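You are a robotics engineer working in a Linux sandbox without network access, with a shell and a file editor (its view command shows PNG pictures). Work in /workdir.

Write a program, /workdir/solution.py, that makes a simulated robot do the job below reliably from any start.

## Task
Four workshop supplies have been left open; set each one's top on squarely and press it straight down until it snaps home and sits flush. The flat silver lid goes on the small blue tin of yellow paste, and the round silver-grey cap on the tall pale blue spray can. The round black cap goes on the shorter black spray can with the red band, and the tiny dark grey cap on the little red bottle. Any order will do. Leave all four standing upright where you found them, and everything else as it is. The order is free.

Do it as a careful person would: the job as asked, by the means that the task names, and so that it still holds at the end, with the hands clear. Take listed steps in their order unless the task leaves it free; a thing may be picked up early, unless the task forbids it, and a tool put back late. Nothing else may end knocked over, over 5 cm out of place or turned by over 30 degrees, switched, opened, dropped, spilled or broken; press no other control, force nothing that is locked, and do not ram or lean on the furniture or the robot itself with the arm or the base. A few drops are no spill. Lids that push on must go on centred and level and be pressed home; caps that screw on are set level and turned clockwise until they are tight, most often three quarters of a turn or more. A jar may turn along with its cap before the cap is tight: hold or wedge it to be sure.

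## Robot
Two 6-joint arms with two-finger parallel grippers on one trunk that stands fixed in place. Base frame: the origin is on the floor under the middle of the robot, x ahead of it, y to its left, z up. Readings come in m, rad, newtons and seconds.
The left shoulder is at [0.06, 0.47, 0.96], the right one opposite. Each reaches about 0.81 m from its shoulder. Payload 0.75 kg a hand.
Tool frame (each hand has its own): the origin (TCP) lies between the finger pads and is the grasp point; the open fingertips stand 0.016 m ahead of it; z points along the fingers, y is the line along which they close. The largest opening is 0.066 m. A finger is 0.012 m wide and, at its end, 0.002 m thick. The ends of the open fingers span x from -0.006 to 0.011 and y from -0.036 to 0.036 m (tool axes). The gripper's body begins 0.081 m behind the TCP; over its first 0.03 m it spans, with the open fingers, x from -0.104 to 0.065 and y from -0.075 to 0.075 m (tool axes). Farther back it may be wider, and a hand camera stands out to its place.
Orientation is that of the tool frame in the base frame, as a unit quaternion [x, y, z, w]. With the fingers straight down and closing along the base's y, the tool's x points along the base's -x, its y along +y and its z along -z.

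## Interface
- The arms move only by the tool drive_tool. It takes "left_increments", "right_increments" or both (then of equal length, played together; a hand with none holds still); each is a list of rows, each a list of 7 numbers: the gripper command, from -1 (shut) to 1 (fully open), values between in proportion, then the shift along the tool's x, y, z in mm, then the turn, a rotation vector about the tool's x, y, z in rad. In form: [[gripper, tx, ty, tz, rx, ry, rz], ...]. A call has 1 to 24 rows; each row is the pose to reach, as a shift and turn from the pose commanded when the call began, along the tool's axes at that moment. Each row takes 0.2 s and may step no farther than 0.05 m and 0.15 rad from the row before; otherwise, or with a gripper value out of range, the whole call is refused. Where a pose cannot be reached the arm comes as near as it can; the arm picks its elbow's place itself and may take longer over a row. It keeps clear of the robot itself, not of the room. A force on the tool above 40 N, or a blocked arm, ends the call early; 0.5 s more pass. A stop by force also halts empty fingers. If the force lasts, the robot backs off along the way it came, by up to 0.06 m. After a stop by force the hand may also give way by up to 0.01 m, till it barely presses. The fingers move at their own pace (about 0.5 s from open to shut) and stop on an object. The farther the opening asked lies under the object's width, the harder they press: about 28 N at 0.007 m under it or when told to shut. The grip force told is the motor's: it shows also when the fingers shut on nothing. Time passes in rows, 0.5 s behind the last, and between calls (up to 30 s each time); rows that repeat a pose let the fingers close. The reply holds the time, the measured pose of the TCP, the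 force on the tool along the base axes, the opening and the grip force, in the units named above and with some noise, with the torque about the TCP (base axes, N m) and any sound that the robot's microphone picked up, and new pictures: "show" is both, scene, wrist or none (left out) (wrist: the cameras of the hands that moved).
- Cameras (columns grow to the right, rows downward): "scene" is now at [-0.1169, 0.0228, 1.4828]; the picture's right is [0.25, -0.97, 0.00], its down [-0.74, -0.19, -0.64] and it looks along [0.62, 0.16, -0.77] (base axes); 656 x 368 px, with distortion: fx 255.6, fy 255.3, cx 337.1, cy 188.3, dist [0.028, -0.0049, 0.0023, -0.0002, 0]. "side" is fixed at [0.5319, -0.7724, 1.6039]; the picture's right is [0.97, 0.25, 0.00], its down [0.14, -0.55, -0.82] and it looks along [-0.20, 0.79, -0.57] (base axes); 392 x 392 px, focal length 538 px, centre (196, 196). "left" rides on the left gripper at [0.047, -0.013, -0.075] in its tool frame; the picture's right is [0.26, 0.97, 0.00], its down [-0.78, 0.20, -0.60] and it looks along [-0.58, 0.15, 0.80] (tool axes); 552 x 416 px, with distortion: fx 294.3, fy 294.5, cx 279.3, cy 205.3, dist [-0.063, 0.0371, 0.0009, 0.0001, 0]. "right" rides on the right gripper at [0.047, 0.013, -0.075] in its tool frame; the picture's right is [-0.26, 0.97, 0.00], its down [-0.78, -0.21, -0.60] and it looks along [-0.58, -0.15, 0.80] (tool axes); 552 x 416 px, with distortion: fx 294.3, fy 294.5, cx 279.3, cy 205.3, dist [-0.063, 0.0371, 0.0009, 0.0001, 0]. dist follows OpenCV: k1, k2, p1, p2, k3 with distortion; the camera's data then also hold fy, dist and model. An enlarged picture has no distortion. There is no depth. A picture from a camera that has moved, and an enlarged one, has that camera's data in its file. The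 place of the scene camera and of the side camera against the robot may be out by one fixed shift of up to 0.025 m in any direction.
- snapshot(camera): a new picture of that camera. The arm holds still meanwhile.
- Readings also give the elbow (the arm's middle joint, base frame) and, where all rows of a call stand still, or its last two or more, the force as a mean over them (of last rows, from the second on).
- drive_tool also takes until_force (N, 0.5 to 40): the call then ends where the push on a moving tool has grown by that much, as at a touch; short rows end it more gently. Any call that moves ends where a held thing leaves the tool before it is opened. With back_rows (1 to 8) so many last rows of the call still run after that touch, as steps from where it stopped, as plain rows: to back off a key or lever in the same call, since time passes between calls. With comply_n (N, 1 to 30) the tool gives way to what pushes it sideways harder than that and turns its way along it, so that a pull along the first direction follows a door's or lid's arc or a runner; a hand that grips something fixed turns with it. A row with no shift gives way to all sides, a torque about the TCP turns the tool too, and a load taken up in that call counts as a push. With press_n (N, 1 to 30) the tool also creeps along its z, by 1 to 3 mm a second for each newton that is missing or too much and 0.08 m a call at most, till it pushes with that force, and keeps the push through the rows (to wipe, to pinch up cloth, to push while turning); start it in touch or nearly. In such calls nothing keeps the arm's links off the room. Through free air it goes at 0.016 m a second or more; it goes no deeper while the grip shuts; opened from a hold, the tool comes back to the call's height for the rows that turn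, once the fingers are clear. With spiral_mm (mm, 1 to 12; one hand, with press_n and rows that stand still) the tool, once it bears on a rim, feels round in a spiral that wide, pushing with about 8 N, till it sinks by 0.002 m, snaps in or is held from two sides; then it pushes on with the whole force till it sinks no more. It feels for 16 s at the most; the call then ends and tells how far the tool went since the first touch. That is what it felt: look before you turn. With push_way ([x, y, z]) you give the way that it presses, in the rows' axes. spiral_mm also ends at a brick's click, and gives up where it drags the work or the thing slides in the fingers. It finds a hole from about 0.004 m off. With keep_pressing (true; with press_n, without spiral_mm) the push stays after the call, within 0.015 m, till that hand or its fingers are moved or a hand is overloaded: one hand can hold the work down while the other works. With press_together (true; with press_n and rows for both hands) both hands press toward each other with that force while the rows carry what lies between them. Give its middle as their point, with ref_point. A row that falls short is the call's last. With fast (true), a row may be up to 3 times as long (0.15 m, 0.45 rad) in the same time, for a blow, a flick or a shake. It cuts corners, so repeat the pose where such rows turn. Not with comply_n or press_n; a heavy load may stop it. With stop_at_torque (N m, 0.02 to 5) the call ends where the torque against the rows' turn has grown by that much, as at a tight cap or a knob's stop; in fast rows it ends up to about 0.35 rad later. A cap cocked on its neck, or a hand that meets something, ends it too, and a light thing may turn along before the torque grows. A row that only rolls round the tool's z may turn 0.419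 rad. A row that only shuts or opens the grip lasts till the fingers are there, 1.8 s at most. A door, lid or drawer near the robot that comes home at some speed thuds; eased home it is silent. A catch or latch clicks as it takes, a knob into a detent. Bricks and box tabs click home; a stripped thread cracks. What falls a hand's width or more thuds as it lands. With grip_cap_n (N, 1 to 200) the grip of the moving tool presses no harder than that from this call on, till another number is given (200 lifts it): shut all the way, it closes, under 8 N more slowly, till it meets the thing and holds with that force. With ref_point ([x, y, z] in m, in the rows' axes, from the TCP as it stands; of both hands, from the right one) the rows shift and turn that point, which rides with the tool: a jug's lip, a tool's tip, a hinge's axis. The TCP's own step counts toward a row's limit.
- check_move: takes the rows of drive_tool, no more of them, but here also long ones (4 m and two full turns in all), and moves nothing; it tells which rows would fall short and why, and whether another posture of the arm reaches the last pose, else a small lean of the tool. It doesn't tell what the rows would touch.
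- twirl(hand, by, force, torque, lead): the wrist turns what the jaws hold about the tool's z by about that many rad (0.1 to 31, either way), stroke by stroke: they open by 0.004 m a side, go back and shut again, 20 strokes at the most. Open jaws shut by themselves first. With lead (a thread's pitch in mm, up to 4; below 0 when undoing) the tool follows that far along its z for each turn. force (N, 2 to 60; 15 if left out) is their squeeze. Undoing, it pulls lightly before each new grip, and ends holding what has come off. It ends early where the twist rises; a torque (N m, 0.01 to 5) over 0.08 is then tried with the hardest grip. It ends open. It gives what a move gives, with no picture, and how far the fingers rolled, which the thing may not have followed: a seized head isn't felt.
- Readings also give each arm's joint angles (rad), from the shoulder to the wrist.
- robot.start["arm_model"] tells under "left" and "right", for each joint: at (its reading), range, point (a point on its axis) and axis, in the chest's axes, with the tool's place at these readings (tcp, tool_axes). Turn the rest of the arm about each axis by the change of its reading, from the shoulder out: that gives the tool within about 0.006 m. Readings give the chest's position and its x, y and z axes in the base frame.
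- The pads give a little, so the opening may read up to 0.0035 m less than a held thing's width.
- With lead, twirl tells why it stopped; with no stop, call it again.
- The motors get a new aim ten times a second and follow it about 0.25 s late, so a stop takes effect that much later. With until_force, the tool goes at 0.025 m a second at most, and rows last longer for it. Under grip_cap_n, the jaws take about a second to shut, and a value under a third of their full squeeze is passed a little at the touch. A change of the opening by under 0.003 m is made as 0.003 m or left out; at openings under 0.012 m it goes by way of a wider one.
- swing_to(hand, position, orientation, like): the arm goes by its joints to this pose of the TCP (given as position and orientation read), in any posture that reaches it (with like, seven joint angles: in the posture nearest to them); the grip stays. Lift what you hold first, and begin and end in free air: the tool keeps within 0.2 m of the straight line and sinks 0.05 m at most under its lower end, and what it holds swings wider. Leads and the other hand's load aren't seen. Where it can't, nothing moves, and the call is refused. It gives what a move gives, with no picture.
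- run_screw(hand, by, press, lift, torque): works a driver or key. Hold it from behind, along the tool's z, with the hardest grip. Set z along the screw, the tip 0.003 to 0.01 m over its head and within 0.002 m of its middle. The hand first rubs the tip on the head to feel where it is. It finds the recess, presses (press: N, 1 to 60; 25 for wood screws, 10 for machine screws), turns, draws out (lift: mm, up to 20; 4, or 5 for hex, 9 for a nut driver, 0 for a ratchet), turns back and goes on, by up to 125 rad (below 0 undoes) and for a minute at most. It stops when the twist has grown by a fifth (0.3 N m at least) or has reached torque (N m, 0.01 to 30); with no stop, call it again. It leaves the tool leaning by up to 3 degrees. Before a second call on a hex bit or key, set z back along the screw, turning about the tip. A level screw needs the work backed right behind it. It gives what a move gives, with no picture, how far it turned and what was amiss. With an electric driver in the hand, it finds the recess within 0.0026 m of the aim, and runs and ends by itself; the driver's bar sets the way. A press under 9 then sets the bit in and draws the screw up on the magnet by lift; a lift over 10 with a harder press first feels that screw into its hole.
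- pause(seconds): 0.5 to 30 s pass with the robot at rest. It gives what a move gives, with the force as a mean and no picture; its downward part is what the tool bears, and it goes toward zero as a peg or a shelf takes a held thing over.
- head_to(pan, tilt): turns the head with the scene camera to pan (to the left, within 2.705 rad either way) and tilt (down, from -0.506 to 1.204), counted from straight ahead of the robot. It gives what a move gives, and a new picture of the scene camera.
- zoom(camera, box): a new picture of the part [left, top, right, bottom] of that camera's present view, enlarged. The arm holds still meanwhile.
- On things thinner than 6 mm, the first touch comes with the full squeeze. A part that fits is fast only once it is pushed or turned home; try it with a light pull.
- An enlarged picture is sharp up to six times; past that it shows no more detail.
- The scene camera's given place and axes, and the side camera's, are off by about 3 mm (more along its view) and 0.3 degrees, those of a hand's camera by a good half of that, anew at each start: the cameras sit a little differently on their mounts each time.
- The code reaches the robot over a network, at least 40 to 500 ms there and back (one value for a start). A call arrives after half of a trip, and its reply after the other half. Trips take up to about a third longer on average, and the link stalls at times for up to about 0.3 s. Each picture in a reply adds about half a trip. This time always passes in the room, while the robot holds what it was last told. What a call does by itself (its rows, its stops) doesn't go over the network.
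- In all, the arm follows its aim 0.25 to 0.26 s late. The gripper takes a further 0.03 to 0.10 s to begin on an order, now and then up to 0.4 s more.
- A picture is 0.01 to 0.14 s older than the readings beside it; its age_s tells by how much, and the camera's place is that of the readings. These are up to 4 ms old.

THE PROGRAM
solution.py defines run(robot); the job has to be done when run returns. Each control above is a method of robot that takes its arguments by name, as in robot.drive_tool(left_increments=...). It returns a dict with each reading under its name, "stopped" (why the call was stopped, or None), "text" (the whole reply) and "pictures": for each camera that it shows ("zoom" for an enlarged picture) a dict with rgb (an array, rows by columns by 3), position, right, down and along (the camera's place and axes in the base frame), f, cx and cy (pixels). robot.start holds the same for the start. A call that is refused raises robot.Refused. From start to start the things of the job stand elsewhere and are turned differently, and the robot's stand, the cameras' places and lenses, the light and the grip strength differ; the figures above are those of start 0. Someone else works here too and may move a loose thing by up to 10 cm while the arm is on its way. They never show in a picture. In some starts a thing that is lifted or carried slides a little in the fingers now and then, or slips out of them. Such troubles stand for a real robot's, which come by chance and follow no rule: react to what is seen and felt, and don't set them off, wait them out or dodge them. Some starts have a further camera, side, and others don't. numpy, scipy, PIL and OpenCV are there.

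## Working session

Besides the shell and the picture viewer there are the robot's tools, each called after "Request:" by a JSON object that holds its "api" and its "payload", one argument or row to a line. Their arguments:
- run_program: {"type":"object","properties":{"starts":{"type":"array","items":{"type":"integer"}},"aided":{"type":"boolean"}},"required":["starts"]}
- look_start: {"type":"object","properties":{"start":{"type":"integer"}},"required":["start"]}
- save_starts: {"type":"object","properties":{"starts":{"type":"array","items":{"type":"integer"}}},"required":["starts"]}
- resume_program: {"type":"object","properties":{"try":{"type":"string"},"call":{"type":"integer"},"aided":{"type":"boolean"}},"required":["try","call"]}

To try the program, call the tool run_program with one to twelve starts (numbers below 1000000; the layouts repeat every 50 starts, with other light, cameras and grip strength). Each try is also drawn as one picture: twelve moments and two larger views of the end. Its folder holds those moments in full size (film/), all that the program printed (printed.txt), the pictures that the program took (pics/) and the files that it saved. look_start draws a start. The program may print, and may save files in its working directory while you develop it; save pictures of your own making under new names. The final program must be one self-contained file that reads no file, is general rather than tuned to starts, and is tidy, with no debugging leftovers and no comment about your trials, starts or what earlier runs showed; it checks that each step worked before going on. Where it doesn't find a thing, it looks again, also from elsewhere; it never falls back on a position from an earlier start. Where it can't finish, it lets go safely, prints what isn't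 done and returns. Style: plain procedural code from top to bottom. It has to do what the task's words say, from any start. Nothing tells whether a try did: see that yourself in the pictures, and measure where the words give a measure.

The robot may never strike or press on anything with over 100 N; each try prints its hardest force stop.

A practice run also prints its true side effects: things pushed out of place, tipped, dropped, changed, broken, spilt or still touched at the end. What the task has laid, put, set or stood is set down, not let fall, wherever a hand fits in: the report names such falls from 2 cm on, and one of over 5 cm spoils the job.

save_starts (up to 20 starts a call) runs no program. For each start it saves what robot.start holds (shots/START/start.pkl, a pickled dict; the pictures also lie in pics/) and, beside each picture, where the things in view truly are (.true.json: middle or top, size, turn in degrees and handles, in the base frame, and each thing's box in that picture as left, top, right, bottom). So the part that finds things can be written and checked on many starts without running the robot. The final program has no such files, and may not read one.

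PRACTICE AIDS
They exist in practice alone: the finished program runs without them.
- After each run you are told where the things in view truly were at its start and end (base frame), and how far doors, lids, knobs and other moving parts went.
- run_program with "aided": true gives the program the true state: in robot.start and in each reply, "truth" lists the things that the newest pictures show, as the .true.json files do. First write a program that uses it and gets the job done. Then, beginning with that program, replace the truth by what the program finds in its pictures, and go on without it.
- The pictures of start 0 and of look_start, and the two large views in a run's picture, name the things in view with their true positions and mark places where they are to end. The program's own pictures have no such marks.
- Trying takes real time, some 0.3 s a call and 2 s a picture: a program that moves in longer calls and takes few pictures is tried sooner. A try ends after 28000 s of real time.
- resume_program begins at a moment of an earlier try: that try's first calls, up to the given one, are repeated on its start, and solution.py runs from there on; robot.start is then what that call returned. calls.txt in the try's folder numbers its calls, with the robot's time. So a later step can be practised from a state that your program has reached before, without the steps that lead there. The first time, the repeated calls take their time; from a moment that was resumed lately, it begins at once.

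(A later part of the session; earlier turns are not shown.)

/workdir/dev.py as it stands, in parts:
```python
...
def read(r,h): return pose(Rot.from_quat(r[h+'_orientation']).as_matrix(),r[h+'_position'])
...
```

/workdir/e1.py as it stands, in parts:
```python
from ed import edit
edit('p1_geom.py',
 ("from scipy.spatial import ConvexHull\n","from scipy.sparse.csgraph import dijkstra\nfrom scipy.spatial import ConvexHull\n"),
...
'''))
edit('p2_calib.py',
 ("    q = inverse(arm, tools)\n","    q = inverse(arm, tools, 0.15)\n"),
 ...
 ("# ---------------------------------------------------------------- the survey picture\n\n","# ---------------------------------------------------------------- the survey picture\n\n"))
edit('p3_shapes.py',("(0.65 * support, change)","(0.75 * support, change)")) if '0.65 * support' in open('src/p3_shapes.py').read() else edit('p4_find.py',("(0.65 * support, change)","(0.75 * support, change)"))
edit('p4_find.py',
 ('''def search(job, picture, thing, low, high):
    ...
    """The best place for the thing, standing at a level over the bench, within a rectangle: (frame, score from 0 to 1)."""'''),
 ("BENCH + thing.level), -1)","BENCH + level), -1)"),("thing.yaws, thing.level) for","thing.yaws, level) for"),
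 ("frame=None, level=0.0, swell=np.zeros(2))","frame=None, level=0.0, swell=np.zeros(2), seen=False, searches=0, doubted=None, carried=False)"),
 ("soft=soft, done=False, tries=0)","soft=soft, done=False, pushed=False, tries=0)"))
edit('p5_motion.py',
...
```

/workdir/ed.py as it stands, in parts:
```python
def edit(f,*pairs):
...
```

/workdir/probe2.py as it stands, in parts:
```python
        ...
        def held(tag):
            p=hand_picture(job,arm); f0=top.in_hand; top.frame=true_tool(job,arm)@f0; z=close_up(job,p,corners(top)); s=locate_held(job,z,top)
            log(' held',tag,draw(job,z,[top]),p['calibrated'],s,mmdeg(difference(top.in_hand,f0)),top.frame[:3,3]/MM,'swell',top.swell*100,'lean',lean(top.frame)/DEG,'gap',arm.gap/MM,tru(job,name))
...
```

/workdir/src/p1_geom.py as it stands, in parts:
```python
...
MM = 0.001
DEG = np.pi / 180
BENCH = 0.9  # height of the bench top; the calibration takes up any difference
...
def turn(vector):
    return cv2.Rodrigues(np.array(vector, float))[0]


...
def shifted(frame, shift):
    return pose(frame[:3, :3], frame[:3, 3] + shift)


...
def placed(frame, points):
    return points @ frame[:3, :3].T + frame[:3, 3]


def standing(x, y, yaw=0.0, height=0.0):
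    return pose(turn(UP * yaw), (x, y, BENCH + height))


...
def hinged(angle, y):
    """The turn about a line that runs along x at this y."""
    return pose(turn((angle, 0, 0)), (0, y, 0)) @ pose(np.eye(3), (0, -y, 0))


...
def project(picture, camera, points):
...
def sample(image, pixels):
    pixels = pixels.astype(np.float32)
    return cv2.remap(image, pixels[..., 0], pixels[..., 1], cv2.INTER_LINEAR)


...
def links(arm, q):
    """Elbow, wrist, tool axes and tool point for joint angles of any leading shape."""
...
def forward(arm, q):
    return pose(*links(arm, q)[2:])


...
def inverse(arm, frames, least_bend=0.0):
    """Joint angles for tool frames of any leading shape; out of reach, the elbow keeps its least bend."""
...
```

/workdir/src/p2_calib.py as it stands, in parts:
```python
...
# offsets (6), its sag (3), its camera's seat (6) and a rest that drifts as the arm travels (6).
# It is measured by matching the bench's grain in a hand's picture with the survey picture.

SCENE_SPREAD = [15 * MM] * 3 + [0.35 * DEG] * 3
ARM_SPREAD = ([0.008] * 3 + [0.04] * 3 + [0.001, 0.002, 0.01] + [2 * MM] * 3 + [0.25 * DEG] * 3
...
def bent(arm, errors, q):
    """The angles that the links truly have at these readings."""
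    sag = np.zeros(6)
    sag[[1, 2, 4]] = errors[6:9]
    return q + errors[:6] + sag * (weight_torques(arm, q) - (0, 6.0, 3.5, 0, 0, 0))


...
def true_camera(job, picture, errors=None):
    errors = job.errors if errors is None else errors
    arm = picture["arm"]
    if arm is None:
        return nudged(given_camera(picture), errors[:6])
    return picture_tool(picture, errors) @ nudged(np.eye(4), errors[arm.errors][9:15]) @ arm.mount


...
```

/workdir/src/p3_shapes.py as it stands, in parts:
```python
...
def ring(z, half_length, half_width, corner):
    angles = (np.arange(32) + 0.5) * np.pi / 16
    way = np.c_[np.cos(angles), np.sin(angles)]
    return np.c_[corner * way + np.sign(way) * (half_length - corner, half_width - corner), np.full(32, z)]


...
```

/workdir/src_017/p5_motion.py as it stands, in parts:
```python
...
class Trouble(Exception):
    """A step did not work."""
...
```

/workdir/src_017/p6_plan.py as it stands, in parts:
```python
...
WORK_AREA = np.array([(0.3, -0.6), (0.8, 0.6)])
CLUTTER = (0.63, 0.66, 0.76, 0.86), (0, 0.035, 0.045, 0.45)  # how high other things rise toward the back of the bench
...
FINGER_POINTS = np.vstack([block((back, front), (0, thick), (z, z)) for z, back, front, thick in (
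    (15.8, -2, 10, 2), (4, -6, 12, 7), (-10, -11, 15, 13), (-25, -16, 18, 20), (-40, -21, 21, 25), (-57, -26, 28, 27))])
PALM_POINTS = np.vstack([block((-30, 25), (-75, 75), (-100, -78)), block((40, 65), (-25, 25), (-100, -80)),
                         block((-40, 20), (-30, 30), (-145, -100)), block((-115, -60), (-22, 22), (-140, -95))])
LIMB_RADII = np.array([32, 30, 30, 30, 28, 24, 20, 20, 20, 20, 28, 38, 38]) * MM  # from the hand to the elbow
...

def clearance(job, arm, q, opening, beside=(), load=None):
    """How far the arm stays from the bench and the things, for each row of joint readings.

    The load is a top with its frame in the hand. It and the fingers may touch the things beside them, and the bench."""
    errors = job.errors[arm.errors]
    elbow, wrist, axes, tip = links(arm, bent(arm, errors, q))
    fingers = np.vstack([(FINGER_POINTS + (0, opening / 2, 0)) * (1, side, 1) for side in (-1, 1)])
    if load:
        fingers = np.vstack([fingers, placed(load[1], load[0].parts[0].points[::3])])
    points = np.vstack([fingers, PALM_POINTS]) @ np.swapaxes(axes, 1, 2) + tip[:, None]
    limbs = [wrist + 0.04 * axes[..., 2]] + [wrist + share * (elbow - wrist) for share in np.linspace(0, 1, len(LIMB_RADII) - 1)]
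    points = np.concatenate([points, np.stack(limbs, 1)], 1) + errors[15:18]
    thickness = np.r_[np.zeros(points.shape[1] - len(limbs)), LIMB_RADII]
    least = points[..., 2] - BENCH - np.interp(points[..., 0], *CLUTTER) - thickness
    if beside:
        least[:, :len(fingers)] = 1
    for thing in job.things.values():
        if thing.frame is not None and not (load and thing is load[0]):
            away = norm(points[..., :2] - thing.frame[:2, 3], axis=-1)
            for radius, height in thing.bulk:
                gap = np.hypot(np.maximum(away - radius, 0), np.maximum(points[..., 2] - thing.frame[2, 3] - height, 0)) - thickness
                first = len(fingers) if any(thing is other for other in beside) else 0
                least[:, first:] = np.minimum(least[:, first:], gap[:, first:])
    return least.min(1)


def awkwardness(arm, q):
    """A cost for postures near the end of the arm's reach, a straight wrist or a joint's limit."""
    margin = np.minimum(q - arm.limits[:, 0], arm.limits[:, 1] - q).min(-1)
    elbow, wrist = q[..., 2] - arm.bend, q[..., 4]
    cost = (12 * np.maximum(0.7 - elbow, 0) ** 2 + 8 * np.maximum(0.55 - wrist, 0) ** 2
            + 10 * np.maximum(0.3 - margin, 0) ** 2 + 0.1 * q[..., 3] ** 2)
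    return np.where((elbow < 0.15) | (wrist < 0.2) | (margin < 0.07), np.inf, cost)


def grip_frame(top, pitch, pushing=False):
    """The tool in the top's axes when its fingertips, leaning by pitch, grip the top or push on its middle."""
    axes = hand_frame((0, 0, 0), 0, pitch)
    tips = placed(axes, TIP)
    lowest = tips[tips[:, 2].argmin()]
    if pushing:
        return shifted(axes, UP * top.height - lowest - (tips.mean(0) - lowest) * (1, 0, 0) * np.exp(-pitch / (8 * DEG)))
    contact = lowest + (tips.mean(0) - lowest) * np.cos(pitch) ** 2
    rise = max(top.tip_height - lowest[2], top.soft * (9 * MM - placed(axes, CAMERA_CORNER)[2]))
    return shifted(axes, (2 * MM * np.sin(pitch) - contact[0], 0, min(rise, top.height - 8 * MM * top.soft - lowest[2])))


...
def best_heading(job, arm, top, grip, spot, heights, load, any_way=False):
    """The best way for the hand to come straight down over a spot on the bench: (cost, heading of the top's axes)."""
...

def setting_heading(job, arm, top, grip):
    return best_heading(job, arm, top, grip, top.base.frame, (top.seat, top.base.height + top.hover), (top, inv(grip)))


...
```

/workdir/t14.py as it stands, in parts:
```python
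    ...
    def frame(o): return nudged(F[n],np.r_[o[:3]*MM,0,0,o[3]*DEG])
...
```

View /workdir/runs/017_start4/d001.jpg

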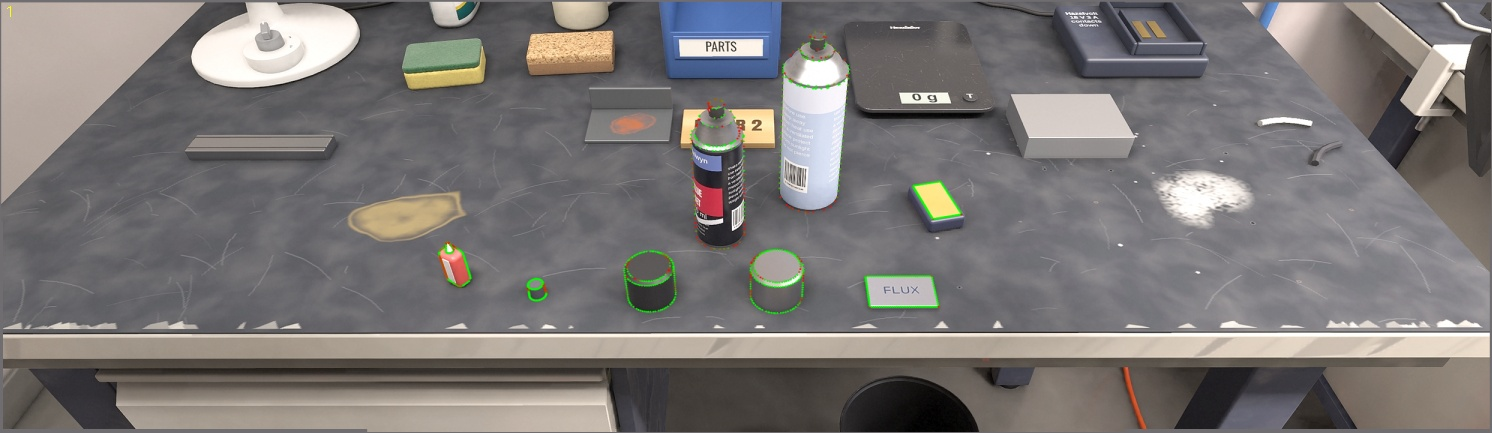

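```bash
cd /workdir && python - <<'EOF'
s=open('e1.py').read()
i=s.index("edit('p4_find.py',\n ('''def search")
s="from ed import edit\n"+s[i:].replace('("thing.yaws, thing.level) for","thing.yaws, level) for")','("yaw, thing.level) for","yaw, level) for")')
exec(s)
from ed import edit
edit('p2_calib.py',("the survey picture\n\ndef","the survey picture\n\ndef"))
edit('p6_plan.py',
 (("def clearance(","def grip_frame"),'''def clearance(job, arm, q, opening, beside=(), load=None):
    """How far the arm stays from the bench and the things, for each row of joint readings.

    The load is a top with its frame in the hand. It and the fingers may touch the things beside them, and the bench."""
    errors = job.errors[arm.errors]
    elbow, wrist, axes, tip = links(arm, bent(arm, errors, q))
    fingers = np.vstack([(FINGER_POINTS + (0, opening / 2, 0)) * (1, side, 1) for side in (-1, 1)])
    if load:
        fingers = np.vstack([fingers, placed(load[1], load[0].lifted[0].points[::3 if load[0].yaws == 1 else 1])])
    points = np.vstack([fingers, PALM_POINTS]) @ np.swapaxes(axes, 1, 2) + tip[:, None]
    limbs = [wrist + 0.04 * axes[..., 2]] + [wrist + share * (elbow - wrist) for share in np.linspace(0, 1, len(LIMB_RADII) - 1)]
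    points = np.concatenate([points, np.stack(limbs, 1)], 1) + errors[15:18]
    x, y, z = points.transpose(2, 0, 1).astype(np.float32, order="C")
    least = z - BENCH - np.interp(x, *CLUTTER).astype(np.float32)
    if beside:
        least[:, :len(fingers)] = 1
    for thing in job.things.values():
        if thing.frame is not None and not (load and thing is load[0]):
            first = len(fingers) if any(thing is other for other in beside) else 0
            place = thing.frame[:3, 3].tolist()
            away = np.sqrt((x[:, first:] - place[0]) ** 2 + (y[:, first:] - place[1]) ** 2)
            for radius, height in thing.bulk.tolist() if away.min() < 0.12 else ():
                out, over = away - radius, z[:, first:] - (place[2] + height)
                gap = np.sqrt(np.maximum(out, 0) ** 2 + np.maximum(over, 0) ** 2) + np.minimum(np.maximum(out, over), 0)
                least[:, first:] = np.minimum(least[:, first:], gap)
    least[:, -len(limbs):] -= LIMB_RADII
    return least.min(1)


def awkwardness(arm, q):
    """A cost for postures near the end of the arm's reach, a straight wrist or a joint's limit."""
    margin = np.minimum(q - arm.limits[:, 0], arm.limits[:, 1] - q).min(-1)
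    elbow, wrist = q[..., 2] - arm.bend, q[..., 4]
    cost = (np.maximum(0.2 / np.maximum(elbow - 0.15, 0.01) ** 2 - 0.5, 0) + 8 * np.maximum(0.55 - wrist, 0) ** 2
            + 10 * np.maximum(0.3 - margin, 0) ** 2 + 0.1 * q[..., 3] ** 2)
    return np.where((elbow < 0.2) | (wrist < 0.2) | (margin < 0.07), np.inf, cost)


'''),
 (("def setting_heading(",None),'''def rolls(top):
    """The angles about its long side at which the hand may meet a top over its base, each with its cost."""
    angles = (0, -7, 7, -11, 11, -15, 15) if top.yaws > 1 else (0,)
    return [(angle * DEG, 2 * bool(angle) + (angle / 10) ** 2) for angle in angles]


def plan_setting(job, arm, top, grip):
    """The best way to bring a gripped top down on its base: (cost, heading, roll).

    Where the hand cannot bring the lid down level, it lays it on with one long edge first."""
    best = np.inf, 0.0, 0.0
    for roll, cost in rolls(top):
        if cost < best[0]:
            more, heading = best_heading(job, arm, top, hinged(roll, -np.sign(roll) * top.width / 2) @ grip, top.base.frame,
                                         (top.seat, top.base.height + top.hover), (top, inv(grip)))
            best = min(best, (cost + more, heading, roll))
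    return best


def plan_grip(job, top, taking=True, setting=True, pushing=False):
    """The best hand, grip and heading for taking a top, for setting it on, for both, or for pushing it home.

    After a failed try the costs are shuffled a little, so that another way gets its turn."""
    best = SimpleNamespace(cost=np.inf, setting=setting, pushing=pushing)
    flat = top.yaws > 1 and not pushing
    offsets = np.array((0, -12, 12, -24, 24)[:1 if not flat else 3 if setting else 5]) * MM
    pitches = np.arange(*(6, 73) if not flat else (-21, 46) if setting else (-36, 55), 3) * DEG
    arms = [arm for arm in job.arms.values() if arm.ready]
    for (roll, cost), offset, arm, pitch in itertools.product(rolls(top) if flat and top.level else [(0, 0)], offsets, arms, pitches):
        grip = hinged(roll, np.sign(roll) * top.width / 2) @ shifted(grip_frame(top, pitch, pushing), (offset, 0, 0))
        cost += 2 * (pitch - top.pitch) ** 2 + (pitch < 0) + abs(offset) / (8 * MM) + job.random.uniform(0, min(top.failures, 2))
        heading = 0.0
        if cost < best.cost and taking:
            more, heading = best_heading(job, arm, top, grip, top.frame, (top.level, top.level + top.height + 5 * MM), None, pushing)
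            cost += 0.6 * more
        if cost < best.cost and setting:
            cost += plan_setting(job, arm, top, grip)[0]
        if cost < best.cost:
            vars(best).update(cost=cost, arm=arm, grip=grip, heading=heading)
            best.text = '%s%s p%3.0f r%3.0f h%4.0f c%4.1f' % (arm.name[0], '%3.0f' % (offset / MM), pitch / DEG, roll / DEG, (heading / DEG + 180) % 360 - 180, cost)  #dev
    return best


def plan_step(job, top):
    """What to do next with a top: push it home, set it on, or first move it to a better place."""
    if top.level and not top.pushed:
        push = plan_grip(job, top, setting=False, pushing=True)
        if np.isfinite(push.cost):
            return push
    direct = plan_grip(job, top)
    if direct.cost > 2:
        move = plan_grip(job, top, setting=False)
        move.cost += plan_grip(job, top, taking=False).cost + 1.5 + 2 * top.tries
        if move.cost < direct.cost:
            return move
    return direct


def over_bench(job, places):
    """How far the survey shows bare bench under these places (0 to 1)."""
    feet = np.c_[places[:, :2], np.full(len(places), BENCH)]
    return sample(job.survey["bare"], project(job.survey, true_camera(job, job.survey), feet)[None])[0]


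def free_spot(job, arm, top):
    """A frame on bare bench at which a held top can be set down, and from which it is best taken to its base."""
    others = [thing for thing in job.things.values() if thing is not top and thing.frame is not None]
    held_at, spots = top.frame, []
    for x, y in itertools.product(np.arange(WORK_AREA[0, 0], 0.55, 0.025), np.arange(*WORK_AREA[:, 1], 0.04)):
        if (over_bench(job, placed(standing(x, y), ring(0, 1, 1, 1) * np.tile([0.02, 0.04], 16)[:, None])).mean() > 0.95
                and all(norm(thing.frame[:2, 3] - (x, y)) > thing.bulk[0, 0] + 50 * MM for thing in others)):
            cost, heading = best_heading(job, arm, top, inv(top.in_hand), standing(x, y), (0, 20 * MM), (top, top.in_hand), True)
            spots.append((cost + 5 * norm(top.base.frame[:2, 3] - (x, y)), standing(x, y, heading)))
    best, least = None, np.inf
    for cost, top.frame in sorted(spots, key=lambda spot: spot[0])[:25]:
        if cost < least:
            cost += min(plan_grip(job, top).cost, 100)
            if cost < least:
                best, least = top.frame, cost
    top.frame = held_at
    return best


def waypoints(job, arm, goal, count):
    """Postures at random about both ends of a way and between them, most of them raised."""
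    shares = np.clip(job.random.uniform(-0.5, 1.5, (count, 1)), 0, 1)
    plain = arm.q + shares * (goal - arm.q)
    frames = np.array([forward(arm, q) for q in plain])
    sizes = job.random.uniform(0.01, 0.2, (count, 1))
    frames[:, :3, 3] += sizes * job.random.normal((-0.2, 0, 0.4), 0.5, (count, 3)) * np.where(job.random.random((count, 3)) < 0.3, 0, 1)
    q = inverse(arm, frames, 0.3)
    q[:, [3, 5]] = np.where(np.abs(q - plain) < 2, q, plain)[:, [3, 5]]
    return np.clip(q, *(arm.limits + (0.07, -0.07)).T)


def route(job, arm, goal):
    """Joint angles that lead to the goal well clear of everything, with a load kept low over the bench."""
    load = arm.held and (arm.held, arm.held.in_hand)
    opening, ends, barred = arm.gap if load else arm.opening, np.array([arm.q, goal]), 1e5
    end_room, end_tips = clearance(job, arm, ends, opening, load=load), links(arm, ends)[3]

    def tolls(q):
        room, tips = clearance(job, arm, q, opening, load=load), links(arm, q)[3]
        needed = np.minimum(np.min(end_room - 2 * MM + 0.05 * norm(tips[:, None] - end_tips, axis=-1), 1), 8 * MM)
        exposure = np.maximum(tips[:, 2] - BENCH - 0.05, 0) / 0.05 + 6 * (tips[:, 0] < job.bench_front + 0.02) if load else 0
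        return 1 + (np.maximum(35 * MM - room, 0) / (10 * MM)) ** 2 + exposure + barred * (room < needed)

    def apart(first, last):
        return norm(links(arm, first)[3] - links(arm, last)[3], axis=-1) + 0.05 * norm(first - last, axis=-1)

    for count in (120, 360):
        nodes = np.vstack([ends, waypoints(job, arm, goal, count)])
        at_nodes = tolls(nodes)
        nodes, at_nodes = nodes[at_nodes < barred], at_nodes[at_nodes < barred]
        costs = apart(nodes[:, None], nodes[None]) * np.sqrt(np.outer(at_nodes, at_nodes)) + 0.05
        checked, best, least = set(), None, barred / 1000
        while len(checked) < 3 * count:
            before, path = dijkstra(costs, indices=0, return_predecessors=True)[1], [1]
            while path[0]:
                path.insert(0, before[path[0]])
            legs = list(zip(path, path[1:]))
            fresh = set(legs) - checked
            for a, b in fresh:
                q = np.linspace(nodes[a], nodes[b], int(np.abs(nodes[b] - nodes[a]).max() / 0.025) + 3)
                costs[a, b] = costs[b, a] = (apart(q[1:], q[:-1]).sum() + 0.01) * tolls(q).mean() + 0.05
            checked |= fresh
            total = sum(costs[leg] for leg in legs)
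            if total < least:
                best, least = nodes[path[1:]], total
            if not fresh:
                break
        if best is not None:
            job.dbg = '%.2f n%d legs%d' % (least, len(checked), len(best))  #dev
            return best
    raise Trouble("the %s arm finds no clear way" % arm.name)
'''))
edit('p4_find.py',("pushed=False, tries=0)","pushed=False, tries=0, failures=0)"))
EOF
sed -n '/^def run/,$p' src/p8_main.py | head -5; cat truth.py
```

```text
def run(robot):
    things = describe_things()
    job = SimpleNamespace(robot=robot, arms={hand: describe_arm(robot.start, hand) for hand in HANDS}, things=things,
                          tops=[things[name] for name in ("lid", "tiny cap", "black cap", "silver cap")], snapped=False,
                          errors=np.zeros(48), spread=np.diag(np.square(SCENE_SPREAD + 2 * ARM_SPREAD)))
import json,numpy as np
NAMES={'flux tin':'tin','zinc spray can':'blue can','glue activator can':'black can','threadlock bottle':'bottle','zinc spray can cap':'silver cap','glue activator can cap':'black cap','flux tin lid':'lid','threadlock cap':'tiny cap'}
def truth(s):
    th={}
    for c in ['scene','side','left','right']:
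        try: j=json.load(open(f'/workdir/shots/{s%50}/pics/000_{c}.true.json'))
        except: continue
        for t in j['things']:
            if t['name'] in NAMES: th[NAMES[t['name']]]=np.r_[t['centre'][:2],t['yaw']]
    row={'lid':0,'silver cap':.12,'black cap':.24,'tiny cap':.35}
    if s%50==3: th['lid']=np.array([.45,-.259,-90])
    k=[n for n in row if n in th][0]
    for n in row: th.setdefault(n,th[k]+[0,row[n]-row[k],0])
    return th
```

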